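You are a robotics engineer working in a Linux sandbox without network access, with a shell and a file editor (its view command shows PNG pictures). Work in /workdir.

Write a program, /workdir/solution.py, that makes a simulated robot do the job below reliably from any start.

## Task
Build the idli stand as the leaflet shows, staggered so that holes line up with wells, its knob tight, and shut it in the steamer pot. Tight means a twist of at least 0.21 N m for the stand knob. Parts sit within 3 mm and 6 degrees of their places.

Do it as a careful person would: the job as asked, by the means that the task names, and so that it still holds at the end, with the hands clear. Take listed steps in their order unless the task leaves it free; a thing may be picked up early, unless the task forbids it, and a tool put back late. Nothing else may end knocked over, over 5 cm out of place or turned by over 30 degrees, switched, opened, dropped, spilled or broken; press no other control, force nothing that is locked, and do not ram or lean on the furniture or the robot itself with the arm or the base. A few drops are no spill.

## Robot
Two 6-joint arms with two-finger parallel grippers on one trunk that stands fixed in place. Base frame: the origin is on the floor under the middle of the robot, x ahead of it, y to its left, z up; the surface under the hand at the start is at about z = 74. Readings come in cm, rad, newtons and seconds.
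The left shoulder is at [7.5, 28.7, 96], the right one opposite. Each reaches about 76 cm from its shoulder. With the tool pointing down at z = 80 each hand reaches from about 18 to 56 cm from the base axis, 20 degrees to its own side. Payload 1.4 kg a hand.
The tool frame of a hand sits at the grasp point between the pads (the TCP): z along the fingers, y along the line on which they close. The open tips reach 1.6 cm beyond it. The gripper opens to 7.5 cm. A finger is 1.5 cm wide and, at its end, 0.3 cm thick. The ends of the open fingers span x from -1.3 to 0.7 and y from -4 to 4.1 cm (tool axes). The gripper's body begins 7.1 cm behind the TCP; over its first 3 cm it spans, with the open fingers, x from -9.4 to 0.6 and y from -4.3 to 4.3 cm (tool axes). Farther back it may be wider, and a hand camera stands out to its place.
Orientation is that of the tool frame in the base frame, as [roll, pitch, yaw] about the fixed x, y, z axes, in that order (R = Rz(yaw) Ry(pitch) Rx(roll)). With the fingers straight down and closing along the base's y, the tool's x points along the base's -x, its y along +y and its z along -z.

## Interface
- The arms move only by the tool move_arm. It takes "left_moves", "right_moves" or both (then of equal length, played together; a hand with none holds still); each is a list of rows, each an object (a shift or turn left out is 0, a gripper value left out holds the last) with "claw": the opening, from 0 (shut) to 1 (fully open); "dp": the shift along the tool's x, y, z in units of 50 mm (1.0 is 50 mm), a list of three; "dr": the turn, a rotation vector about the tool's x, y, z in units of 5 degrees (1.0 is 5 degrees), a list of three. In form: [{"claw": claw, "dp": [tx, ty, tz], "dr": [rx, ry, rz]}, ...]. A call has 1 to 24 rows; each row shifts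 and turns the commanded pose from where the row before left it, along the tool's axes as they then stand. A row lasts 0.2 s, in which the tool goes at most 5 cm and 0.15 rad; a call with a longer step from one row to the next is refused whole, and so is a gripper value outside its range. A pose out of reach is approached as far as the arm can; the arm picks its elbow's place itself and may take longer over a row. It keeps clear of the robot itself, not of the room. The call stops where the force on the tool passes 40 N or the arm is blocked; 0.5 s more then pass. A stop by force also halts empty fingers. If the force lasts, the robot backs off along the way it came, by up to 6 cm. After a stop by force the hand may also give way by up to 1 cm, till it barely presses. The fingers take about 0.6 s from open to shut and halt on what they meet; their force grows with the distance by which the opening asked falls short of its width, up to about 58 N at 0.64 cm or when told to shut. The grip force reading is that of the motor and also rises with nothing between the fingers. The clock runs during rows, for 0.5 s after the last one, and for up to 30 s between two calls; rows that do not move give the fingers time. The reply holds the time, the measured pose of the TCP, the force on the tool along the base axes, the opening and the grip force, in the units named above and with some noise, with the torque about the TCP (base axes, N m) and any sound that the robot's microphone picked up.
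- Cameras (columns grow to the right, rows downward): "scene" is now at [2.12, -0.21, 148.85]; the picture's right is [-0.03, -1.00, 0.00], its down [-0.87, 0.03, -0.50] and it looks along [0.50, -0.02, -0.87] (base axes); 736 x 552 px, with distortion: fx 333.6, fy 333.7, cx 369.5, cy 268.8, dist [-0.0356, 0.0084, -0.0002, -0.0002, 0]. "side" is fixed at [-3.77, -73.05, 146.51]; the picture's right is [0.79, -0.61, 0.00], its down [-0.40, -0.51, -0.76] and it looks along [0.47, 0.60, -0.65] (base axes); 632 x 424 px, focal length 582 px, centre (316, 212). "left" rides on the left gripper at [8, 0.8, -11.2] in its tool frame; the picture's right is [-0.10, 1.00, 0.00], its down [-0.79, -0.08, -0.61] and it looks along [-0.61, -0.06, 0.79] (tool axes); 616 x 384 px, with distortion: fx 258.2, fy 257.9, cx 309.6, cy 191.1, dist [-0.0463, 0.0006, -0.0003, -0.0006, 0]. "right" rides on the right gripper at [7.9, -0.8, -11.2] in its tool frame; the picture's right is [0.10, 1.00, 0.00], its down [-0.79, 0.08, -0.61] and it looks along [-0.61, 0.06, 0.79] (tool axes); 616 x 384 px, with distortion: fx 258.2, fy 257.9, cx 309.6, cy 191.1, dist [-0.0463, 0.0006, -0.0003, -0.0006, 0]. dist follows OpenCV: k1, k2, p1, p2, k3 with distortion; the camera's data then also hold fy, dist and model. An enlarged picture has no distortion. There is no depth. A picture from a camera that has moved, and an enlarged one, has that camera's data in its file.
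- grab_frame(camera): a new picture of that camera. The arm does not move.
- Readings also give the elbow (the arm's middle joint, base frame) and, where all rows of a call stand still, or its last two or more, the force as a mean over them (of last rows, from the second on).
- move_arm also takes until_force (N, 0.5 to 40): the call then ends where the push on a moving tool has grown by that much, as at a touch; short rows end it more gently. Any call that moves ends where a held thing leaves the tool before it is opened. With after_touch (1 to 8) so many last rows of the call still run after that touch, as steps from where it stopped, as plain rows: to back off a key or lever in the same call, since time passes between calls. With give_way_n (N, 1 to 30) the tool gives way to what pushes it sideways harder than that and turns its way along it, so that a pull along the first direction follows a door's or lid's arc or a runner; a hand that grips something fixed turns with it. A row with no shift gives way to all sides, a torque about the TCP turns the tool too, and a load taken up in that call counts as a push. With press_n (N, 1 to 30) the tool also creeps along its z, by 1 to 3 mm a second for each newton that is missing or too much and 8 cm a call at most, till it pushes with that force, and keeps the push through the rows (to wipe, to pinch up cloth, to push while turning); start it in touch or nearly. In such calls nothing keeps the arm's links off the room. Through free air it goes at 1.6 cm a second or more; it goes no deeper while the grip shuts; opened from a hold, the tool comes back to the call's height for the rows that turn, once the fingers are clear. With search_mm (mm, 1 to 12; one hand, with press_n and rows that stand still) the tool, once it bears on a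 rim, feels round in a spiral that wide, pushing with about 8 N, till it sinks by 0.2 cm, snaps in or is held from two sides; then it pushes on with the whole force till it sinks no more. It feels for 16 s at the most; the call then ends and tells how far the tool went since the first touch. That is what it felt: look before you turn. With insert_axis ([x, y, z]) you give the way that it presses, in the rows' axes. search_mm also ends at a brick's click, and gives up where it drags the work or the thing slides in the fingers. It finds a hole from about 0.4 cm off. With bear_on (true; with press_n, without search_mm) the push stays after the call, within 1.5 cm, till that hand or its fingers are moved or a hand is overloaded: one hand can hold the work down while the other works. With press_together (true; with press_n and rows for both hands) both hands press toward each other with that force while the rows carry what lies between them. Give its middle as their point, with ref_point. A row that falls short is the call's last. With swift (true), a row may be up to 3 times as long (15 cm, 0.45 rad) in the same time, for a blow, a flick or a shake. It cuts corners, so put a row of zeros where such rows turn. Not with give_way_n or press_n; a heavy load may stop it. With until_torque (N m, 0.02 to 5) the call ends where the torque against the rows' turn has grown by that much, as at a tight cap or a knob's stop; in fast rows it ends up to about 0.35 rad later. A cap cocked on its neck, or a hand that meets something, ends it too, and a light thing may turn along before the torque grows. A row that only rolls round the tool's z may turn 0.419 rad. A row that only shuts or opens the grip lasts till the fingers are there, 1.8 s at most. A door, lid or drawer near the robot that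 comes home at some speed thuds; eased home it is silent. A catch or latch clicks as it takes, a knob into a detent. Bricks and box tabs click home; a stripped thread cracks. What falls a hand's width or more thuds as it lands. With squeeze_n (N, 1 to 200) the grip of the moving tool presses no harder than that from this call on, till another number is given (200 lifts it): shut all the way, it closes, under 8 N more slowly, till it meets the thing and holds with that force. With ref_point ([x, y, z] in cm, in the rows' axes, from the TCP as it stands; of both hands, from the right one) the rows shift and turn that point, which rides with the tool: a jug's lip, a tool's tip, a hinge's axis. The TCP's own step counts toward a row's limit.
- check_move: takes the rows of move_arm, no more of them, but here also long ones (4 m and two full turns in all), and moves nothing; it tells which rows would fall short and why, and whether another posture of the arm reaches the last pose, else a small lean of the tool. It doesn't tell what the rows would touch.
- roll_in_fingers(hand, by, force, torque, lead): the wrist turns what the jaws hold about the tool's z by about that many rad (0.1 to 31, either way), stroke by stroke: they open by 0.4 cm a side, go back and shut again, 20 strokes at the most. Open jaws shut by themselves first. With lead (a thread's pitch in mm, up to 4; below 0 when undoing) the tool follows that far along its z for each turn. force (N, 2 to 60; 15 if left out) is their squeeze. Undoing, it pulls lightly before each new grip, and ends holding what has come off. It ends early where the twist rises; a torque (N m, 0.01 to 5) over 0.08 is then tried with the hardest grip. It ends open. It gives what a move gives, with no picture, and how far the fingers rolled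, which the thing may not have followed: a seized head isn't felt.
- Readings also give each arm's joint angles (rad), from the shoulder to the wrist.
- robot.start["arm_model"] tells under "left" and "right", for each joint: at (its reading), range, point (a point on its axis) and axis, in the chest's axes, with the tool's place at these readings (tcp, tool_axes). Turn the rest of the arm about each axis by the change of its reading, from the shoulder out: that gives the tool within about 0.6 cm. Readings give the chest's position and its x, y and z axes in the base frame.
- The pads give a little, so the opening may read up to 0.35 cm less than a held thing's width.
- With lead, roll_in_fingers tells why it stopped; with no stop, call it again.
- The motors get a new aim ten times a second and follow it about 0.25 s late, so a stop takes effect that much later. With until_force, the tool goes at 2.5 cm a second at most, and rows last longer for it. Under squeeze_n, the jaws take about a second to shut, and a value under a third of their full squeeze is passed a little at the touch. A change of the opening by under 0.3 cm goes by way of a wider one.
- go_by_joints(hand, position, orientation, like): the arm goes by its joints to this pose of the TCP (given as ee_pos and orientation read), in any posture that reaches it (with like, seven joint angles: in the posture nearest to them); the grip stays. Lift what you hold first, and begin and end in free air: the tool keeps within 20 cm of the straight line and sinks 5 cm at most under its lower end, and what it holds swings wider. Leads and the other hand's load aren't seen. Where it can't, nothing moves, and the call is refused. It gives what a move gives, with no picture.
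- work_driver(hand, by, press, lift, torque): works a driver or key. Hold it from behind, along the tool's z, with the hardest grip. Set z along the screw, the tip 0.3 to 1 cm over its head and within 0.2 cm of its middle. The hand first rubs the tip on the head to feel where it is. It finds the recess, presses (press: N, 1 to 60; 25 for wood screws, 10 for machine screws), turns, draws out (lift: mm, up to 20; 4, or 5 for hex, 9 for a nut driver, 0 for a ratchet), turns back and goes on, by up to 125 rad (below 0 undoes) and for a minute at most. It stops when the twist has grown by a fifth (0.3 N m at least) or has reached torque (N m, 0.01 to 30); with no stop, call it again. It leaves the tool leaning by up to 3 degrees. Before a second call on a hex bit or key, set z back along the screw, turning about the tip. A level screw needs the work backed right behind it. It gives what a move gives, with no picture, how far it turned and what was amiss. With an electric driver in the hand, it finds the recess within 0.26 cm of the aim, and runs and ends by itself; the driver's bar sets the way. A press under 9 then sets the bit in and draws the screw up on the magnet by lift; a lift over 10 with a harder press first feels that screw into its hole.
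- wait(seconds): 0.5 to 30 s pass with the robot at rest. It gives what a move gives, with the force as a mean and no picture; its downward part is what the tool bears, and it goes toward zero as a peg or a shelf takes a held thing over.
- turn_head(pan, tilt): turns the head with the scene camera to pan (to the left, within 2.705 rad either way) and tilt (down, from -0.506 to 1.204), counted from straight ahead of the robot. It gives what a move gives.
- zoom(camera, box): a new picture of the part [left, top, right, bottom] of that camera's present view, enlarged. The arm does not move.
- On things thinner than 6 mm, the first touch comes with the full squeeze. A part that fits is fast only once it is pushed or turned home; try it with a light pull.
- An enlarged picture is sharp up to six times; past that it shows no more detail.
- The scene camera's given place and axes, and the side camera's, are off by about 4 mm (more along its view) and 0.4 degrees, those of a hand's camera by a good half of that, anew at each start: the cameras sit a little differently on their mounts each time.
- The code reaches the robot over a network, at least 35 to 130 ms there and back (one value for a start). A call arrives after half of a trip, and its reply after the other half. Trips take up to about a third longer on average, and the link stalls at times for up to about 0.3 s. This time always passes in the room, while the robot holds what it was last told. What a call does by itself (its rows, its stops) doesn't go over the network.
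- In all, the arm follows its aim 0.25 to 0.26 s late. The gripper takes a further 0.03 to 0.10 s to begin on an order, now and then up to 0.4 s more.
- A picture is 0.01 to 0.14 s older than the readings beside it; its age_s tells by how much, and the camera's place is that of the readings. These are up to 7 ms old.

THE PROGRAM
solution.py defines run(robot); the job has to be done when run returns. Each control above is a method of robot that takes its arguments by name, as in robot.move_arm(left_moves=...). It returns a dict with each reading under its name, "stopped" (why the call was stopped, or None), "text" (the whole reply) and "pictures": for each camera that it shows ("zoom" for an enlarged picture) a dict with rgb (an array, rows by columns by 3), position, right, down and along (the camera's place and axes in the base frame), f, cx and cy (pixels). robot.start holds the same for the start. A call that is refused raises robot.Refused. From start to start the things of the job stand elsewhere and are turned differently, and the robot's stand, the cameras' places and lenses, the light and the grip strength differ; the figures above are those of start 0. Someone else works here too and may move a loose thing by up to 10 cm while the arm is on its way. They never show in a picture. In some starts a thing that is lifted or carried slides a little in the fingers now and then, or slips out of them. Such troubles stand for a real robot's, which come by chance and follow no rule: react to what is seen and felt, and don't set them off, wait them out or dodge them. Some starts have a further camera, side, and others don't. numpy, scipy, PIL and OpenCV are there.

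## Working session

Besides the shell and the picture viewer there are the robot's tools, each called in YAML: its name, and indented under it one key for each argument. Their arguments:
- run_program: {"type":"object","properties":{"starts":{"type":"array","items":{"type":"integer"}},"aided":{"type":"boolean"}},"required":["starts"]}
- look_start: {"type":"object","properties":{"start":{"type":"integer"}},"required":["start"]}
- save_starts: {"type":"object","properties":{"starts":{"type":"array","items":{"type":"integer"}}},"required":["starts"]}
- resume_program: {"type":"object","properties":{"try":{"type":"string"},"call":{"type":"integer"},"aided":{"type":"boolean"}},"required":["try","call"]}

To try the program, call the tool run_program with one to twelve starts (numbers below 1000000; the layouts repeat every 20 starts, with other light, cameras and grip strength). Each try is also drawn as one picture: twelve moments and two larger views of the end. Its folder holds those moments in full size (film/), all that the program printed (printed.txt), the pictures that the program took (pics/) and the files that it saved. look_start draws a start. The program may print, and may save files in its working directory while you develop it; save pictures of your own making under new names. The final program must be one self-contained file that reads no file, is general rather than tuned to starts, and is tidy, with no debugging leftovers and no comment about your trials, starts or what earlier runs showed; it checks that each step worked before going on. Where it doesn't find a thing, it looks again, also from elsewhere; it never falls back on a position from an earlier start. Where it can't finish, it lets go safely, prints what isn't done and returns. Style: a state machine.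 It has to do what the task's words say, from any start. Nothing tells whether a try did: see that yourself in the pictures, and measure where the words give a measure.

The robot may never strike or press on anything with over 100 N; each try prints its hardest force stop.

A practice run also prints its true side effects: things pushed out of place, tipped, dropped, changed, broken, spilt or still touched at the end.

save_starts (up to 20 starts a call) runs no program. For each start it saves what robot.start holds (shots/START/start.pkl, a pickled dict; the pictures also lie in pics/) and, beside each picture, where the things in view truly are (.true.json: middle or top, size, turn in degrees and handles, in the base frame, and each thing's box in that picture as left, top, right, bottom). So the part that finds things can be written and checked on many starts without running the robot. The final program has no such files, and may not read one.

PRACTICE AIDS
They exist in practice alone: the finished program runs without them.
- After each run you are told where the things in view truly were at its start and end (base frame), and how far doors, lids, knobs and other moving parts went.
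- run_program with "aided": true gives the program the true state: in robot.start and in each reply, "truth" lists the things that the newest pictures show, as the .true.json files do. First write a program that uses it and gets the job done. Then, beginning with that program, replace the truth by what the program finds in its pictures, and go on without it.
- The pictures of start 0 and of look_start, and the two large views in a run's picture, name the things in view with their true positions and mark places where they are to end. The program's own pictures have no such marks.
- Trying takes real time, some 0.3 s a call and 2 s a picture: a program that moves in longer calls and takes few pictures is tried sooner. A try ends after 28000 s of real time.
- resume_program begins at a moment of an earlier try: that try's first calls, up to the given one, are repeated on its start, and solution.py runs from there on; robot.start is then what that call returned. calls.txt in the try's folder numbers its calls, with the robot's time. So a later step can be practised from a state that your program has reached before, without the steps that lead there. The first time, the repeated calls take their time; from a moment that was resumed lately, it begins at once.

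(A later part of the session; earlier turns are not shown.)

```bash
cd /workdir; sed -n 1,300p src/g_job.py
```

```text
# ---------------------------------------------------------------- the job

LOOSE_TWIST, TIGHT_TWIST, MOST_TWIST = 0.26, 0.33, 0.5  # N m on the knob, beyond the wrist's own friction
MOST_SETBACKS, MOST_PICKS = 7, 40
NEAR_RIM = {STAND: Outline(0.08, [(5.41, 0.33, 0, 0, 70)]),
            PLATE: Outline(0.08, [(7.554, 0.1, 0.09, 0, 60)]),
            POT: Outline(0.1, [(8.895, 15.44, 0.174, 0, 60), (8.895, 15.44, -0.174, 0, 60)])}


class Job:
    """The state machine. Each state is a method that does one step and returns the next state.

    begin -> calibrate -> look -> decide -> pick -> a delivery -> look ...
    The deliveries are thread, restagger, put_in_pot, cover and set_aside. With the knob on the rod,
    decide leads to screw -> tighten; with nothing to take, to search; with the pot shut, to finish.
    A Trouble in any state leads to recover, and from there to look or to give_up.
    """

    def __init__(self, robot):
        self.robot, self.head = robot, Head(robot)
        self.arms = [Arm(robot, side) for side in ("left", "right")]
        self.uncalibrated = list(self.arms)
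        self.scene = self.back = None
        self.plan = self.delivery = self.taken = self.stagger = self.stroke = None
        self.tight = self.potted = self.lid_moved = self.searched = False
        self.setbacks = self.picks = self.centrings = 0
        self.dice = np.random.default_rng(0)

    # Getting ready.

    def begin(self):
        """Clears the head's view, levels its camera and finds how far back the work surface is free."""
        for arm in self.arms:
            self.park(arm)
        self.robot.turn_head(pan=-0.05 + (0, 0.2, -0.2)[self.setbacks % 3], tilt=1.05)
        self.head, self.uncalibrated = Head(self.robot), list(self.arms)
        self.head.look()
        scene = Scene(self.head)
        if len(scene.plates) < 3 or not scene.stand or not scene.pot:
            raise Trouble("the plates, the stand and the pot are not all to be seen")
        self.head.correct(scene.levelling())
        self.back = max([plate.p[0] + 9 for plate in scene.plates] + [scene.pot.p[0] + 12])
        self.scene = Scene(self.head, self.back)
        return self.calibrate

    def calibrate(self):
        """Finds an arm's errors from where its camera sees the plates' holes in several postures."""
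        arm, sightings = self.uncalibrated[0], []
        marks = np.vstack([plate.pose.apply(HOLES) for plate in self.scene.plates])
        for pose, middle in calibration_views(arm, self.scene):
            self.travel(arm, pose)
            view = arm.look(middle, 12)
            pivot = Pose(view.pose.p)
            moved, used = fit_spots(view, view.dark_spots(max(9, view.scale(middle))), pivot, pivot.local(marks),
                                    deviations(2, 2, 0.1, 0.1), 0.22 * view.focal[0], np.arange(-4, 5) * 2.5 * DEG)
            if used.sum() >= 18:
                sightings.append((arm.reading, pivot @ moved.inverse() @ view.pose))
                arm.calibrate(sightings)
        self.park(arm)
        if len(sightings) < 4 or (arm.calibrate(sightings) < 4).sum() < 4:
            raise Trouble(f"the {arm.side} hand's camera doesn't agree with the head's")
        self.uncalibrated.remove(arm)
        return self.calibrate if self.uncalibrated else self.look

    # Finding out what is next.

    def look(self):
        for arm in self.arms:
            self.park(arm)
        self.scene = Scene(self.head, self.back)
        return self.decide

    def decide(self):
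        scene = self.scene
        if self.carrier:
            return self.delivery if self.setbacks < 3 else self.set_aside
        if scene.covered and self.potted and scene.lid.pose.lean < 1.2 * DEG:
            return self.finish
        if scene.top_knob and not self.tight:
            return self.screw
        if scene.lacks_small_parts and not self.tight and not self.searched:
            return self.pick if scene.lid and not self.lid_moved and self.prepare(*self.clearing(scene.lid)) else self.search
        return self.pick if any(self.prepare(*errand) for errand in self.errands()) else self.search

    def prepare(self, things, goal, delivery):
        self.plan, self.delivery = self.choose_grasp(things, goal), delivery
        return bool(self.plan)

    def errands(self):
        """What to take next, where to and how; after that, what would make way for it."""
        scene = self.scene
        if scene.covered:
            yield ([scene.lid], self.lid_goal(), self.cover) if self.potted else self.clearing(scene.lid)
        elif not scene.stand or not scene.pot:
            return
        elif self.tight and scene.top_plate:
            off_centre = flat(scene.stand.p - scene.pot.p)
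            self.potted = off_centre < (0.18 if self.centrings < 3 else 0.3 if self.centrings < 5 else 1.2)
            if not self.potted:
                pose = Pose(scene.stand.p + KNOB_SEAT * UP, rot_z(scene.top_plate.pose.yaw))
                yield [Thing(BUILT_STAND, pose)], self.pot_goal(), self.put_in_pot
            elif scene.lid:
                yield [scene.lid], self.lid_goal(), self.cover
                yield self.clearing(scene.lid)
        elif self.stagger_error() > 3 * DEG:
            yield [scene.top_plate], self.stagger_goal(), self.restagger
        elif scene.top_spacer:
            self.stagger = None
            for part in scene.small_parts:
                if self.shaded(part, scene.tiers + 1):
                    yield self.clearing(part)
            yield scene.plates, self.rod_goal(PLATE), self.thread
            if scene.plates:
                yield self.clearing(scene.stand)
        else:
            self.stagger = None
            kind = SPACER if scene.tiers < TIERS else KNOB
            parts = [part for part in scene.small_parts if part.kind is kind and not (
                scene.lid and flat(part.p - scene.lid.p) < LID.radius + kind.radius + 0.3)]
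            yield [part for part in parts if self.shaded(part, TIERS)], self.rod_goal(kind), self.thread
            yield parts, self.rod_goal(kind), self.thread
            for part in parts:
                yield self.clearing(part)
            if any(flat(part.p - scene.stand.p) < 14 for part in parts):
                yield self.clearing(scene.stand)
            if scene.lid and not self.lid_moved:
                yield self.clearing(scene.lid)

    def clearing(self, thing):
        return [thing], self.aside_goal(thing), self.set_aside

    def stagger_error(self):
        """How far the plate last put on is turned from its place; 0 where the stand has been moved since."""
        if not self.stagger:
            return 0.0
        top = self.scene.top_plate
        if not top or np.linalg.norm(top.p - self.stagger.p) > 1.5:
            return 0.0
        return abs(wrap(top.pose.yaw - self.stagger.yaw, PLATE_PERIOD))

    def shaded(self, part, tiers):
        """Whether a small part would be out of sight or hard to take with so many plates on the stand."""
        if flat(part.p - self.scene.stand.p) > 24:
            return False
        room = self.scene.room([part], [Thing(PLATE, Pose(self.scene.stand.p + plate_height(tiers) * UP))])
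        return any(room.hides(point, self.scene.eye) for point in part.p + ring(1.2, 1.0, 4)) or not any(
            cost < 3 for cost, _, _ in grasps(part, self.arms, room))

    def search(self):
        """Looks over the table with the hands' cameras for what the head doesn't see."""
        scene, known, self.searched = self.scene, len(self.scene.things), True
        for arm in self.arms[::-1]:
            for pose in lookouts(arm, scene.room()):
                self.travel(arm, pose)
                ahead = np.r_[(pose.p + 10 * (pose.R[:, 2] - pose.R[:, 0]))[:2], TABLE]
                scene.gather(arm, [(ahead, 100)] + [(ahead + side * pose.R[:, 1], 13) for side in (-13, 13)])
                if len(scene.things) > known:
                    self.park(arm)
                    return self.decide
            self.park(arm)
        raise Trouble("the next part can't be found or reached")

    # Where things go.

    def rim_marks(self, thing):
        return thing.pose.apply(NEAR_RIM[thing.kind].seen_from(thing.pose.local(self.scene.eye))[0][::4])

    def rod_goal(self, kind):
        scene = self.scene
        if not scene.stand:
            return Goal(scene.room(), [], 0)
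        room, rod_top = scene.room([scene.stand]), scene.stand.p[2] + ROD_TOP
        seat = scene.stand.p + (COLLAR_TOP + scene.tiers * TIER) * UP
        if kind is SPACER:
            return Goal(room, [seat], rod_top + 2.2 - seat[2], rod_top=rod_top)
        if kind is KNOB:
            return Goal(room, [seat + THREAD_LENGTH * UP], rod_top + 1.6 - seat[2], twist=-60 * DEG)
        crowded = any(flat(thing.p - seat) < PLATE_RADIUS + thing.kind.radius + 0.5
                      for thing in scene.things if thing not in scene.stack + scene.small_parts)
        seat = seat + SPACER_HEIGHT * UP
        over = np.r_[seat[:2], rod_top + WELL_DEPTH + 2.2]
        yaws = scene.top_plate and scene.top_plate.pose.yaw + STAGGER + PLATE_PERIOD * np.arange(3)
        marks = np.vstack([over + ring(5.5, 0, 16), self.rim_marks(scene.top_plate or scene.stand)])
        return Goal(room, [] if crowded else [seat], over[2] - seat[2], yaws, rod_top, marks=marks, eye=scene.eye)

    def stagger_goal(self):
        top = self.scene.top_plate
        yaw = top.pose.yaw + wrap(self.stagger.yaw - top.pose.yaw, PLATE_PERIOD)
        return Goal(self.scene.room(self.scene.stack), [top.p], 0.5, [yaw])

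    def pot_goal(self):
        pot = self.scene.pot
        if not pot:
            return Goal(self.scene.room(), [], 0)
        point, rise = pot.p + (POT_FLOOR + KNOB_SEAT) * UP, POT_RIM - POT_FLOOR + 2.2
        marks = np.vstack([point + ring(5.5, z - HUB_HEIGHT) for z in (0, rise)] + [self.rim_marks(pot)])
        return Goal(self.scene.room(self.scene.stack), [point], rise, marks=marks, eye=self.scene.eye)

    def lid_goal(self):
        pot = self.scene.pot
        if not pot:
            return Goal(self.scene.room(), [], 0)
        point, rise = pot.p + LID_SEAT * UP, 6.0
        marks = np.vstack([point + ring(9.0, rise, 16), self.rim_marks(pot)])
        return Goal(self.scene.room([self.scene.lid] + self.scene.stack), [point], rise, marks=marks, eye=self.scene.eye)

    def aside_goal(self, thing, or_back=False):
        """Bare places on the table, the handiest first; a plate only goes back to where it lay."""
        scene, kind = self.scene, thing.kind
        own = scene.stack if kind in (STAND, BUILT_STAND) else [thing]
        others = [other for other in scene.things if other not in own]
        spots = [] if kind is PLATE else scene.handy_spots(thing, others, self.arms)
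        if or_back and all(flat(other.p - thing.p) > other.kind.radius + kind.radius - 1.5 for other in others):
            spots.append(thing.p)
        return Goal(scene.room(own), spots, HOVER)

    # Taking things.

    def choose_grasp(self, things, goal):
        """The thing, arm, grasp and way there that suit both the taking and the goal best, or None."""
        scene, options, placings = self.scene, [], {}
        for thing in things if goal.points else []:
            own = scene.stack if thing.kind in (STAND, BUILT_STAND) or thing is scene.top_plate else [thing]
            rod_top = scene.stand.p[2] + ROD_TOP if thing is scene.top_plate else 0.0
            options += [(cost + self.dice.uniform(0, self.setbacks), thing, arm, grasp)
                        for cost, arm, grasp in grasps(thing, self.arms, scene.room(own), rod_top)]
        ranked = []
        for cost, thing, arm, grasp in sorted(options, key=lambda option: option[0]):
            load = Thing(thing.kind, grasp.inverse() @ thing.pose)
            key = (arm, round(load.pose.R[0, 2], 2)) if goal.yaws is None else len(ranked)
            if key not in placings:
                placings[key] = goal.best(arm, load)[0]
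            ranked.append((cost + placings[key], thing, arm, grasp, load))
        for cost, thing, arm, grasp, load in sorted(ranked, key=lambda option: option[0])[:20]:
            if cost < np.inf:
                hover, over = grasp.shifted(HOVER * UP), goal.best(arm, load)[1]
                path = scene.room().route(arm, arm.goal, hover, hand_balls(thing.kind.opening))
                onward = flat(over.p - thing.p) < 1.5 or self.haul(arm, load, thing, hover, over @ load.pose.inverse())
                if path and onward and arm.allows(path + [grasp]):
                    return thing, arm, grasp, path
        return None

    def pick(self):
        thing, arm, grasp, path = self.plan
        kind = thing.kind
        self.picks += 1
        arm.trim = np.zeros(6)
        arm.follow(path, kind.opening)
        arm.settle(0.3, 1)
        seen = self.sight(arm, thing)
        grasp = grasp.shifted(seen.apply(kind.grip * UP) - thing.pose.apply(kind.grip * UP))
        arm.way_out = grasp.p[2] + HOVER
        if thing is self.scene.top_plate:
            arm.way_out = max(arm.way_out, self.scene.stand.p[2] + ROD_TOP + 2)
        arm.follow([grasp.shifted(dz * UP) for dz in (2.6, 2.0, 1.3, 0.7, 0.3, 0.1)])
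        arm.goal = grasp
        arm.settle()
        self.close_on(arm, kind, kind.squeeze)
        arm.load, self.taken = Thing(kind, arm.pose.inverse() @ seen), Thing(kind, seen)
        arm.bear(kind.weight + (kind is STAND) * self.scene.tiers * PLATE.weight)
        if kind is LID and self.delivery == self.set_aside:
            self.lid_moved = True
            return self.look
        return self.delivery

    def sight(self, arm, thing):
        """Where a hand's camera sees a thing that should be close before it."""
        if thing.kind is PLATE:
            pose, holes = fit_plate(arm.look(thing.p, 9), thing.pose, deviations(0.5, 0.3, 0.01, 0.1), 1.2)
            found = holes >= 7
        else:
            view = arm.look(thing.pose.apply(thing.kind.grip * UP), 3.3)
            pose, share = thing.kind.handle.fit(view, thing.pose, deviations(0.3, 0.2, 0.002), 1.0)
            found = share > 0.35
        if not found:
            raise Trouble(f"the {thing.kind.name} is not where it was")
        return pose

    def close_on(self, arm, kind, squeeze):
        arm.grip(0, squeeze_n=squeeze)
        if not max(kind.width - 0.5, 0.15) < arm.opening < kind.width + 0.2:
            raise Trouble(f"the fingers have not closed on the {kind.name}")

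    @property
    def carrier(self):
        return next((arm for arm in self.arms if arm.load), None)

    # Getting about.

    def withdraw(self, arm):
        """Lifts the hand clear; an empty one leans as much more as its reach needs."""
        if arm.way_out and arm.way_out > arm.goal.p[2]:
            raised = arm.goal.shifted((arm.way_out - arm.goal.p[2]) * UP)
            ends = (raised @ Pose(np.zeros(3), rot_y(-lean * DEG)) for lean in (0, 8, 16, 24))
            arm.slide(next((end for end in ends if arm.load or arm.margin(end) > 0.08), raised), 6 if arm.load else 12)
        arm.way_out = None

    def haul(self, arm, load, taken, start, end):
        """A way for an arm with a load, which is no longer where it was taken, or None."""
        gone = [thing for thing in self.scene.things if thing.kind is not POT and flat(thing.p - taken.p) < 1]
```

```bash
cd /workdir; sed -n 300,600p src/g_job.py; cat tools/spy.py
```

```text
        gone = [thing for thing in self.scene.things if thing.kind is not POT and flat(thing.p - taken.p) < 1]
        return self.scene.room(gone).route(arm, start, end, hand_balls(load.kind.width),
                                           load.pose.apply(load.kind.hull), 13)

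    def route(self, arm, end, opening):
        if arm.load:
            return self.haul(arm, arm.load, self.taken, arm.goal, end)
        room = self.scene.room() if self.scene else Room([], 75.0)
        return room.route(arm, arm.goal, end, hand_balls(opening or arm.opening))

    def travel(self, arm, *ends, opening=None):
        """Goes to the first of some poses to which there is a way."""
        self.withdraw(arm)
        path = next(filter(None, (self.route(arm, end, opening) for end in ends if arm.margin(end) > 0.05)), None)
        if not path:
            raise Trouble(f"there is no way for the {arm.side} arm")
        arm.trim = np.zeros(6)
        arm.follow(path, opening)

    def park(self, arm):
        """Takes an arm out of the head's view; a load stays upright and over the table."""
        if arm.parked:
            return
        side = np.sign(arm.base[1])
        if arm.load:
            tilt = stance(arm, arm.goal)[4]
            height = max(97, TABLE + 12 - (arm.load.pose.apply(arm.load.kind.hull) @ arm.goal.R[2]).min())
            self.travel(arm, *[pose_at(arm, reach, side * 40 * DEG, height, 0, tilt) for reach in (29, 34, 40, 46, 52)])
        else:
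            self.travel(arm, Pose([20, side * 52, 100], hand_axes(side * 50 * DEG, 20 * DEG)))
        if arm.adrift and not arm.load:
            arm.realign()
        arm.parked = True

    def carry(self, arm, goal):
        """Brings the load over its goal; returns the pose in which it is to be let go, or None."""
        _, over, end = goal.best(arm, arm.load)
        if end and flat(arm.load_pose.p - end.p) > 1.5:
            self.travel(arm, arm.tip_for(over))
            arm.settle(0.3, 2)
        if end:
            arm.way_out = arm.tip_for(over).p[2]
        return end

    def bring(self, arm, pose, within=0.07, speed=6.0):
        arm.slide(arm.tip_for(pose), speed)
        arm.settle(within)

    def let_go(self, arm, opening):
        arm.bear(0.0)
        arm.load = None
        arm.grip(opening)
        self.withdraw(arm)
        self.setbacks = 0

    # Watching a load.

    def track(self, arm, view):
        """Learns from a picture how the load sits in the fingers; tells whether it was seen."""
        kind = arm.load.kind

        def fit(sigma):
            if kind not in (PLATE, BUILT_STAND):
                return (kind.outline if kind is LID else kind.handle).fit(view, arm.load_pose, sigma, 1.0)
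            to_plate = Pose(-HUB_HEIGHT * UP * (kind is BUILT_STAND))
            pose, holes = fit_plate(view, arm.load_pose @ to_plate, sigma, 1.2)
            return pose @ to_plate.inverse(), holes / len(HOLES)

        firm = fit(deviations(0.25, 0.15, 0.01 if kind is BUILT_STAND else 0.004, 0.1))
        slid = fit(deviations(0.5, 0.5, 0.15, 0.1))
        pose, share = slid if slid[1] > firm[1] + 0.13 else firm
        if share > 0.3:
            arm.load.pose = arm.pose.inverse() @ pose
        return share > 0.3

    def confirm(self, arm, view, thing):
        """Makes sure by its near rim, as far as the arm leaves it in sight, that a thing has not been moved."""
        in_sight = share_in_sight(arm, arm.pose, hand_balls(arm.opening), self.rim_marks(thing), self.scene.eye)
        pose, share = NEAR_RIM[thing.kind].fit(view, thing.pose, deviations(0.2, 0.01, 0.002), 0.4)
        if in_sight > 0.3 and (share < 0.5 * in_sight or flat(pose.p - thing.p) > 0.5):
            raise Trouble(f"the {'pot' if thing.kind is POT else 'stand'} is not where it was")

    def find_rod(self, arm):
        """The rod's tip, in the same picture as the load that hangs over it."""
        scene = self.scene
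        tip = scene.stand.p + ROD_TOP * UP
        if arm.load.kind is PLATE:
            below = scene.top_plate or scene.stand
            view = self.head.look((arm.load_pose.p + below.p) / 2, 13)
            self.confirm(arm, view, below)
            self.track(arm, view)
            return tip
        view = arm.look(tip + 1.8 * UP, 4.0)
        pose, share = ROD.fit(view, scene.stand.pose, deviations(0.3, 0.3, 0.002), 1.0)
        if share < 0.4:
            raise Trouble("the stand is not where it was")
        if not self.track(arm, view):
            raise Trouble(f"the {arm.load.kind.name} sits badly in the fingers")
        ray, shift = (tip - view.pose.p) / np.linalg.norm(tip - view.pose.p), pose.p - scene.stand.p
        return tip + shift - 0.35 * (shift @ ray) * ray

    def steer(self, arm, pose, within):
        """Brings the load to a pose over the pot, by what the head sees of both."""
        pot = self.scene.pot
        for _ in range(4):
            view = self.head.look((arm.load_pose.p + pot.p + POT_RIM * UP) / 2, 11 + 0.25 * (pose.p[2] - pot.p[2] - 14))
            if pose.p[2] > pot.p[2] + POT_RIM + 2:
                self.confirm(arm, view, pot)
            self.track(arm, view)
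            foot = arm.load.kind.hull[:, 2].min() * UP
            if max(flat(arm.load_pose.apply(point) - pose.apply(point)) for point in (foot, 0 * UP)) < within:
                return
            self.bring(arm, pose, 0.6 * within, 4)

    # The deliveries.

    def thread(self):
        """Lowers a spacer, a plate or the knob onto the rod; where it catches on the tip, it tries beside."""
        arm = self.carrier
        kind, goal = arm.load.kind, self.rod_goal(arm.load.kind)
        end = self.carry(arm, goal)
        if not end:
            return self.set_aside
        ahead = rot_z(bearing(arm.goal.R[:, 1]) - np.pi / 2)
        for offset in 0.22 * np.array([[0, 0, 0], [1, 0, 0], [-1, 0, 0], [0, 1, 0], [0, -1, 0]]):
            at_tip = Pose(self.find_rod(arm) + ahead @ offset, end.R)
            self.bring(arm, at_tip.shifted(0.7 * UP), 0.06)
            self.stagger = end if kind is PLATE and self.scene.tiers else None
            arm.slide(arm.tip_for(at_tip.shifted(-1.4 * UP)), 2.5)
            if arm.lag[2] > -0.9:
                break
            arm.slide(arm.goal.shifted((arm.way_out - arm.goal.p[2]) * UP), 6)
        else:
            raise Trouble(f"the {kind.name} doesn't go onto the rod")
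        if kind is KNOB:
            arm.load = None
            arm.turn_about(at_tip.p, goal.twist)
        else:
            depth = self.scene.stand.p[2] + ROD_TOP - (goal.best(arm, arm.load)[2] or end).p[2]
            arm.slide(arm.tip_for(at_tip.shifted((0.1 - depth) * UP)), 5)
            if arm.lag[2] < -1.2:
                raise Trouble(f"the {kind.name} sticks on the rod")
            if self.stagger:
                self.stagger = Pose(goal.points[0], end.R)
        self.let_go(arm, kind.opening)
        return self.look

    def restagger(self):
        arm = self.carrier
        error = wrap(self.stagger.yaw - arm.load_pose.yaw, PLATE_PERIOD)
        axis, arm.load = arm.load_pose.p, None
        arm.turn_about(axis, error, 4 * DEG)
        self.let_go(arm, PLATE.opening)
        return self.look

    def put_in_pot(self):
        arm = self.carrier
        end = self.carry(arm, self.pot_goal())
        if not end:
            return self.set_aside
        if arm.load_pose.p[2] > end.p[2] + POT_RIM:
            self.steer(arm, Pose(np.r_[end.p[:2], arm.load_pose.p[2]], end.R), 0.3)
            for height in (12, 6):
                self.bring(arm, end.shifted(height * UP), 0.2)
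        else:
            end = Pose(end.p, rot_z(arm.load_pose.yaw))
        self.bring(arm, end.shifted(0.5 * UP), 0.1, 4)
        self.steer(arm, end.shifted(0.5 * UP), 0.08)
        arm.slide(arm.goal.shifted(-0.5 * UP), 1.5)
        self.centrings += 1
        arm.way_out = arm.goal.p[2] + HOVER + 1
        self.let_go(arm, BUILT_STAND.opening)
        return self.look

    def cover(self):
        """Sets the lid on the pot and works it in under a light push."""
        arm = self.carrier
        end = self.carry(arm, self.lid_goal())
        if not end:
            return self.set_aside
        if arm.load_pose.p[2] < end.p[2] + 3:
            end = Pose(end.p, rot_z(arm.load_pose.yaw))
        self.bring(arm, end.shifted(4.5 * UP), 0.15)
        self.steer(arm, end.shifted(4.5 * UP), 0.3)
        self.bring(arm, end.shifted(1.5 * UP), 0.08, 4)
        self.steer(arm, end.shifted(1.5 * UP), 0.08)
        arm.slide(arm.goal.shifted(-1.5 * UP), 2)
        middle, arm.weight = arm.goal, -2.5
        turns = np.linspace(0, 2, 22)
        arm.follow([middle.shifted(0.55 * np.sin(np.pi * turn / 2) * heading(2 * np.pi * turn)) for turn in turns])
        self.let_go(arm, LID.opening)
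        return self.look

    def set_aside(self):
        arm = self.carrier
        end = self.carry(arm, self.aside_goal(self.taken, or_back=True))
        if not end:
            raise Trouble(f"there is no place for the {arm.load.kind.name}")
        self.bring(arm, end.shifted(0.7 * UP), 0.15)
        arm.slide(arm.goal.shifted(-0.8 * UP), 2)
        setbacks = self.setbacks
        self.let_go(arm, arm.load.kind.opening)
        self.setbacks = setbacks
        return self.look

    # The knob.

    def take_knob(self, arm):
        """Swings the open hand back round the knob, looks where the top plate is now and grips."""
        stroke = self.stroke
        back = wrap(bearing(stroke.grasp().R[:, 1]) - bearing(arm.goal.R[:, 1]) - 2.5) + 2.5
        arm.turn_about(stroke.plate.p, back, opening=KNOB.opening)
        stroke.plate.pose = self.sight(arm, stroke.plate)
        arm.goal = stroke.grasp()
        arm.settle(0.15, 2)
        self.close_on(arm, KNOB, KNOB.squeeze)

    def screw(self):
        """Turns the knob down, stroke by stroke, till the stand turns with it."""
        stroke = self.stroke = Stroke.best(self.arms, self.scene)
        if not stroke:
            raise Trouble("no hand can turn the knob")
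        arm, plate = stroke.arm, stroke.plate
        self.travel(arm, stroke.grasp(0.5).shifted(HOVER * UP), opening=KNOB.opening)
        arm.settle(0.3, 1)
        plate.pose = self.sight(arm, plate)
        arm.way_out = arm.goal.p[2]
        arm.slide(stroke.grasp(0.5), 5)
        self.take_knob(arm)
        yaw = plate.pose.yaw
        for _ in range(int(10 * 2 * np.pi / stroke.angle)):
            arm.weight = -1.5
            arm.turn_about(plate.p, -stroke.angle, until_torque=MOST_TWIST)
            stroke.frictions.append(arm.torque[2])
            blocked, arm.weight = arm.stopped, 0.0
            arm.grip(KNOB.opening)
            self.take_knob(arm)
            if blocked or abs(wrap(plate.pose.yaw - yaw, PLATE_PERIOD)) > 12 * DEG:
                return self.tighten
        raise Trouble("the knob doesn't come down")

    def tighten(self):
        """Presses the stand onto the table, so that it can't turn along, and twists the knob tight."""
        stroke = self.stroke
        arm, friction = stroke.arm, max(np.median(stroke.frictions), 0.0)
        for press in (20, 26, 32):
            self.close_on(arm, KNOB, BUILT_STAND.squeeze)
            arm.bear(-press)
            twists = []
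            while len(twists) < min(stroke.angle, 100 * DEG) / (12 * DEG) - 1 and max(twists, default=0) < TIGHT_TWIST:
                arm.turn_about(stroke.plate.p, -12 * DEG, 3 * DEG)
                twists.append(arm.torque[2] - friction)
            arm.bear(0.0)
            self.tight = max(twists) >= TIGHT_TWIST or np.median(twists[-3:]) >= LOOSE_TWIST
            if self.tight:
                self.let_go(arm, KNOB.opening)
                return self.look
            arm.grip(KNOB.opening)
            self.take_knob(arm)
        raise Trouble("the knob doesn't get tight")

    # Endings.

    def recover(self, trouble):
        """Frees the hands from where they are, keeping hold of a load, and looks again."""
        print(f"Looking again: {trouble}.")
        self.setbacks += 1
        for arm in self.arms:
            if not arm.load and not arm.parked:
                with contextlib.suppress(Trouble, self.robot.Refused):
                    arm.bear(0.0)
                    arm.grip(min(max(arm.opening + 1.5, KNOB.opening), FULL_OPENING))
        if self.setbacks > MOST_SETBACKS:
            return self.give_up
        return self.begin if self.uncalibrated else self.look

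    def give_up(self):
        with contextlib.suppress(Trouble, self.robot.Refused):
            if self.carrier:
                self.set_aside()
        for arm in self.arms:
            with contextlib.suppress(Trouble, self.robot.Refused):
                self.park(arm)
        steps = [("stacking the spacers and plates", self.tight or self.scene and self.scene.tiers == TIERS),
                 ("tightening the knob", self.tight), ("setting the stand in the pot", self.potted),
                 ("shutting the pot", False), ("putting down what a hand holds", not self.carrier)]
        print("Not done: " + ", ".join(step for step, done in steps if not done) + ".")

    def finish(self):
        print("The stand is built, its knob is tight and it is shut in the pot.")


def run(robot):
    job = Job(robot)
    state = job.begin
    while state:
        try:
            state = job.give_up() if job.picks > MOST_PICKS else state()
        except (Trouble, robot.Refused) as trouble:
            state = job.recover(trouble)


# ======================= dev logging
import builtins, pickle
np.set_printoptions(precision=2, suppress=True, linewidth=220)
_log = open('log.txt', 'w'); _T0 = time.time(); FITS = []; STATES = {}
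LIMIT = globals().get('LIMIT', 1500)
def log(*a): builtins.print(*a, file=_log, flush=True)
class Halt(BaseException): pass
class Spy:
    def __init__(s, robot, n=0):
        s.r = robot; s.start = robot.start; s.Refused = robot.Refused; s.n = n; s.t = robot.start['time']; s.truth = robot.start.get('truth') or []; s.pic = 0
    def __getattr__(s, name):
        def call(**kw):
            s.n += 1
            try: r = getattr(s.r, name)(**kw)
            except s.Refused as e: log('  REFUSED', s.n, name, e); raise
            s.t = r.get('time') or s.t
            if r.get('pictures'): s.pic = s.n
            if r.get('pictures') and 'truth' in r: s.truth = r['truth']
            extra = [l for l in r['text'].split('\n') if l and not l.startswith(('left_', 'right_', 'left joints', 'right joints', 'chest', 'head', 'time', 'stops so far'))]
            if name not in ('zoom', 'grab_frame') and (r.get('stopped') or extra) and 'every row is in reach' not in r['text']: log('  !', s.n, name, r.get('stopped'), extra)
            if s.t > LIMIT: raise Halt
            return r
        return call
TN = {'spacer': 'spacer sleeve', 'plate': 'idli plate', 'knob': 'stand knob', 'lid': 'steamer lid', 'pot': 'steamer pot', 'stand': 'idli stand', 'built stand': 'stand knob'}
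def err(kind, pose):
    T = [t for t in SPY.truth if t['name'] == TN.get(kind.name)]
    if not T: return ''
    f = lambda t: np.r_[t['centre'][:2], t['foot_top_z'][1] - (HUB_HEIGHT if kind is PLATE else kind.body[-1][1])]
    t = min(T, key=lambda t: np.linalg.norm(f(t) - pose.p))
    return 'ERR %s%s tilt %s' % (pose.p - f(t), ' yaw %.0f' % (wrap(pose.yaw - (t['yaw'] + 30) * DEG, PLATE_PERIOD) / DEG) if kind is PLATE else '', t.get('tilt'))
def ps(pose): return '%s yaw %.0f lean %.1f' % (pose.p, pose.yaw / DEG, pose.lean / DEG)
def st(arm, pose=None): return stance(arm, pose or arm.goal) * [1, 1 / DEG, 1, 1 / DEG, 1 / DEG]
def wrapm(cls, name, before=None, after=None):
    f = getattr(cls, name)
    def g(*a, **k):
        if before: before(*a, **k)
        r = f(*a, **k)
        if after: after(r, *a, **k)
        return r
    g.__name__ = name; setattr(cls, name, g)
VERBOSE = [False]
def keep(tag, view, guess, sigma, reach, r):
    FITS.append(dict(tag=tag, call=getattr(view, 'call', 0), vp=view.pose.p, vR=view.pose.R, gp=guess.p, gR=guess.R, sigma=sigma, reach=reach, p=r[0].p, R=r[0].R, share=r[1]))
    if VERBOSE[0]: log('      fit', tag, 'pic', getattr(view, 'call', 0), 'moved', r[0].p - guess.p, 'lean %.1f yaw %.0f' % (r[0].lean / DEG, r[0].yaw / DEG), 'share %.2f' % r[1])
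wrapm(View, '__init__', after=lambda r, v, *a: setattr(v, 'call', SPY.pic))
ONAME = {id(ROD): 'ROD', id(THREADED_SPACER): 'THREADED_SPACER', id(BARE_SEAT): 'BARE_SEAT'}
for _k in 'SPACER PLATE KNOB LID POT STAND'.split():
    ONAME.setdefault(id(globals()[_k].outline), _k + '.outline'); ONAME.setdefault(id(globals()[_k].handle), _k + '.handle')
    if globals()[_k] in NEAR_RIM: ONAME[id(NEAR_RIM[globals()[_k]])] = 'NEAR_RIM[%s]' % _k
wrapm(Outline, 'fit', after=lambda r, o, *a: keep(ONAME.get(id(o), '?'), *a, r))
_fit_plate = fit_plate
def fit_plate(*a):
    r = _fit_plate(*a); keep('holes', *a, r); return r
def save_state(job):
    pp = lambda p: p and (p.p, p.R)
    STATES[SPY.n] = dict(level=pp(job.head.level), lens=pp(job.head.lens.pose), back=job.back, stagger=pp(job.stagger),
        flags={k: v for k, v in vars(job).items() if isinstance(v, (bool, int, np.bool_))}, taken=job.taken and (job.taken.kind.name, pp(job.taken.pose)), delivery=job.delivery and job.delivery.__name__,
        arms=[dict(error=a.error, aim=pp(a.aim), goal=pp(a.goal), trim=a.trim, weight=a.weight, parked=a.parked, reading=pp(a.reading), opening=a.opening, load=a.load and (a.load.kind.name, pp(a.load.pose))) for a in job.arms])
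def enter(name):
    def f(job, *a):
        VERBOSE[0] = name not in ('look', 'begin', 'search')
        log('== %s call %d t %.0f real %.0f cpu %.0f' % (name, SPY.n, SPY.t, time.time() - _T0, time.process_time()), *a)
        if name == 'pick': log('   ', job.plan[0].kind.name, job.plan[0].p, job.plan[1].side, st(job.plan[1], job.plan[2]), '->', job.delivery.__name__)
    return f
for _n in 'begin calibrate look search pick thread restagger put_in_pot cover set_aside screw tighten recover give_up finish'.split(): wrapm(Job, _n, before=enter(_n))
def scene_start(sc, *a):
    if JOB[0] and not JOB[0].uncalibrated: save_state(JOB[0]); log('    state at call', SPY.n)
def scene_log(r, sc, *a):
    log('    scene tiers', sc.tiers, 'top_spacer', sc.top_spacer, 'covered', sc.covered, 'plates', len(sc.plates), 'spacers', len(sc.spacers), 'knob', bool(sc.knob))
    seen = []
    for t in [t for t in (sc.stand, sc.top_plate, sc.top_knob, sc.pot, sc.lid, sc.knob) if t] + sc.spacers + sc.plates:
        key = (t.kind.name, *np.round(t.p * 2))
        if not any(k[0] == key[0] and np.abs(np.subtract(k[1:], key[1:])).max() <= 1 for k in LAST) or t is sc.top_plate: log('      ', t.kind.name, ps(t.pose))
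        seen.append(key)
    LAST[:] = seen
LAST = []; JOB = [None]
wrapm(Scene, '__init__', before=scene_start); wrapm(Scene, 'gather', after=scene_log)
wrapm(Job, 'sight', after=lambda r, j, arm, t: log('    sight', t.kind.name, r.p, 'off', r.p - t.p, err(t.kind, r)))
wrapm(Job, 'track', after=lambda r, j, arm, v: log('    track', r, ps(arm.load_pose), err(arm.load.kind, arm.load_pose)))
wrapm(Job, 'find_rod', after=lambda r, j, arm: log('    rod', r, 'off', r - j.scene.stand.p - ROD_TOP * UP, st(arm)))
lagtxt = lambda a: '%s lag %s F %s T %s' % (a.pose.p, a.lag / [1, 1, 1, DEG, DEG, DEG], a.force, a.torque)
wrapm(Arm, 'settle', after=lambda r, a, *k: log('    settle', SPY.n, lagtxt(a), 'trim', a.trim[:3]))
wrapm(Arm, 'slide', after=lambda r, a, *k, **kw: log('    slide', SPY.n, lagtxt(a)))
wrapm(Arm, 'turn_about', after=lambda r, a, p, ang, *k, **kw: log('    turn %.0f' % (ang / DEG), SPY.n, lagtxt(a)))
wrapm(Arm, 'grip', after=lambda r, a, *k, **kw: log('    grip', SPY.n, 'opening %.2f' % a.opening, lagtxt(a)))
wrapm(Arm, 'calibrate', after=lambda r, a, s: log('    cal', a.side, r, a.error / np.r_[[DEG] * 6, [1] * 6, [DEG] * 7] if len(s) > 5 else ''))
def resume(job, s):
    P = lambda t: t and Pose(*t); K = {k.name: k for k in (SPACER, PLATE, KNOB, LID, STAND, BUILT_STAND)}
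    job.head.level, job.head.lens.pose, job.back, job.stagger = P(s['level']), P(s['lens']), s['back'], P(s['stagger'])
    vars(job).update(s['flags']); job.uncalibrated = []; job.delivery = s['delivery'] and getattr(job, s['delivery']); job.taken = s['taken'] and Thing(K[s['taken'][0]], P(s['taken'][1]))
    for a, d in zip(job.arms, s['arms']):
        vars(a).update(d); a.aim, a.goal, a.reading = P(d['aim']), P(d['goal']), P(d['reading']); a.load = d['load'] and Thing(K[d['load'][0]], P(d['load'][1]))
    Job.begin = lambda self: self.look
def made(r, job, robot):
    JOB[0] = job
    if 'RESUME' in globals(): resume(job, RESUME)
wrapm(Job, '__init__', after=made)
_run = run
def run(robot):
    global SPY
    SPY = Spy(robot, globals().get('CALL', 0))
    if 'RESUME' in globals(): SPY.start = START
    try: _run(SPY)
    except Halt: builtins.print('dev halt')
    except Exception:
        import traceback; log(traceback.format_exc()); builtins.print('CRASH', traceback.format_exc()[-400:])
    finally:
        log('END call %d t %.0f real %.0f cpu %.0f' % (SPY.n, SPY.t, time.time() - _T0, time.process_time()))
        s0 = dict(SPY.start, pictures={k: dict(p, rgb=np.zeros_like(p['rgb'])) for k, p in SPY.start['pictures'].items()})
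        import zlib
        open('dev.pkl', 'wb').write(zlib.compress(pickle.dumps(dict(fits=FITS, states=STATES, start=s0))))
```

```bash
cd /workdir; cat tools/runlib.py; cat v/s4.py; ls runs | tail -20
```

```text
exec(open('/workdir/tools/data.py').read())
import zlib,os
class Run:
    def __init__(s,name):
        s.d=f'/workdir/runs/{name}'; s.dev=pickle.loads(zlib.decompress(open(s.d+'/dev.pkl','rb').read())); s.fits=s.dev['fits']
        calls=[l.split() for l in open(s.d+'/calls.txt')]; pc=[int(c[0]) for c in calls if c[3] in('zoom','grab_frame')]
        files=sorted([f for f in os.listdir(s.d+'/pics') if f.endswith('.png') and not f.startswith('000')],key=lambda f:int(f.split('_')[0]))
        s.n=(len(pc),len(files)); s.files=dict(zip(pc[-len(files):] if s.dev['states'] and 'resumed' in name else pc,files))
    def view(s,f):
        p=s.d+'/pics/'+s.files[f['call']]; j=json.load(open(p[:-3]+'json')); j['rgb']=cv2.imread(p)[...,::-1]
        return View(j,Pose(f['vp'],f['vR']))
    def at(s,call,tag=''): return [f for f in s.fits if f['call']==call and tag in f['tag']]
def fpose(f): return Pose(f['p'],f['R'])
def gpose(f): return Pose(f['gp'],f['gR'])
def show(run,call,k=1):
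    F=run.at(call); v=run.view(F[0]); im=np.ascontiguousarray(np.clip(v.rgb,0,255).astype(np.uint8)); im=cv2.resize(im,None,fx=k,fy=k,interpolation=cv2.INTER_CUBIC); seen=set()
    for f in F:
        if f['tag'] in seen: continue
        seen.add(f['tag'])
        px=v.project(fpose(f).apply(HOLES)) if f['tag']=='holes' else eval(f['tag']).in_picture(v,fpose(f))[1]
        for x,y in px: cv2.circle(im,(int(round((x+.5)*k*8-4)),int(round((y+.5)*k*8-4))),12,(0,255,0) if len(seen)==1 else (255,0,0),-1,cv2.LINE_AA,3)
    return im[::-1,::-1] if v.pose.R[2,1]>0 else im
exec(open('/workdir/tools/runlib.py').read())
V=[x for x in pickle.load(open('v/rodviews.pkl','rb')) if not x[0].endswith('h')]
O={'old':ROD,
 'end':Outline(0.025, [(0.197, 16.3, 0, 0, 180), (0.284, 16.145, 0, 0, 80),(0.29,14.68,0,0,70)], [(0.293, 14.9, 16.0)]),
 'end2':Outline(0.025, [(0.197, 16.3, 0, 0, 180), (0.284, 16.145, 0, 0, 80),(0.29,14.68,0,0,70),(0.29,14.68,0,5,65)], [(0.293, 14.0, 16.1)]),
 'end3':Outline(0.025, [(0.197, 16.3, 0, 0, 180),(0.197, 16.3, 0, 90, 180),(0.29,14.68,0,0,70),(0.29,14.68,0,5,65)], [(0.293, 14.0, 16.1)])}
for name,v,g in V:
    tip=g.p+ROD_TOP*UP; ray=tip-v.pose.p; ray/=np.linalg.norm(ray); lat=np.cross(UP,ray); lat/=np.linalg.norm(lat); up=np.cross(ray,lat); out=[]
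    for k,o in O.items():
        p,sh=o.fit(v,g,deviations(.6,.6,.002),1.0); d=p.p-g.p; out.append('%5.2f %5.2f %5.2f (%.2f)'%(d@ray,d@lat,d@up,sh))
    print('%-7s'%name,' | '.join(out))
009_start4
010_start9
011_start9
012_start9
013_start9
014_start9
015_start9
016_start9
017_start20
017_start21
017_start23
017_start25
017_start26
017_start28
017_start32
017_start35
018_start40
018_start42
018_start44
018_start47
```

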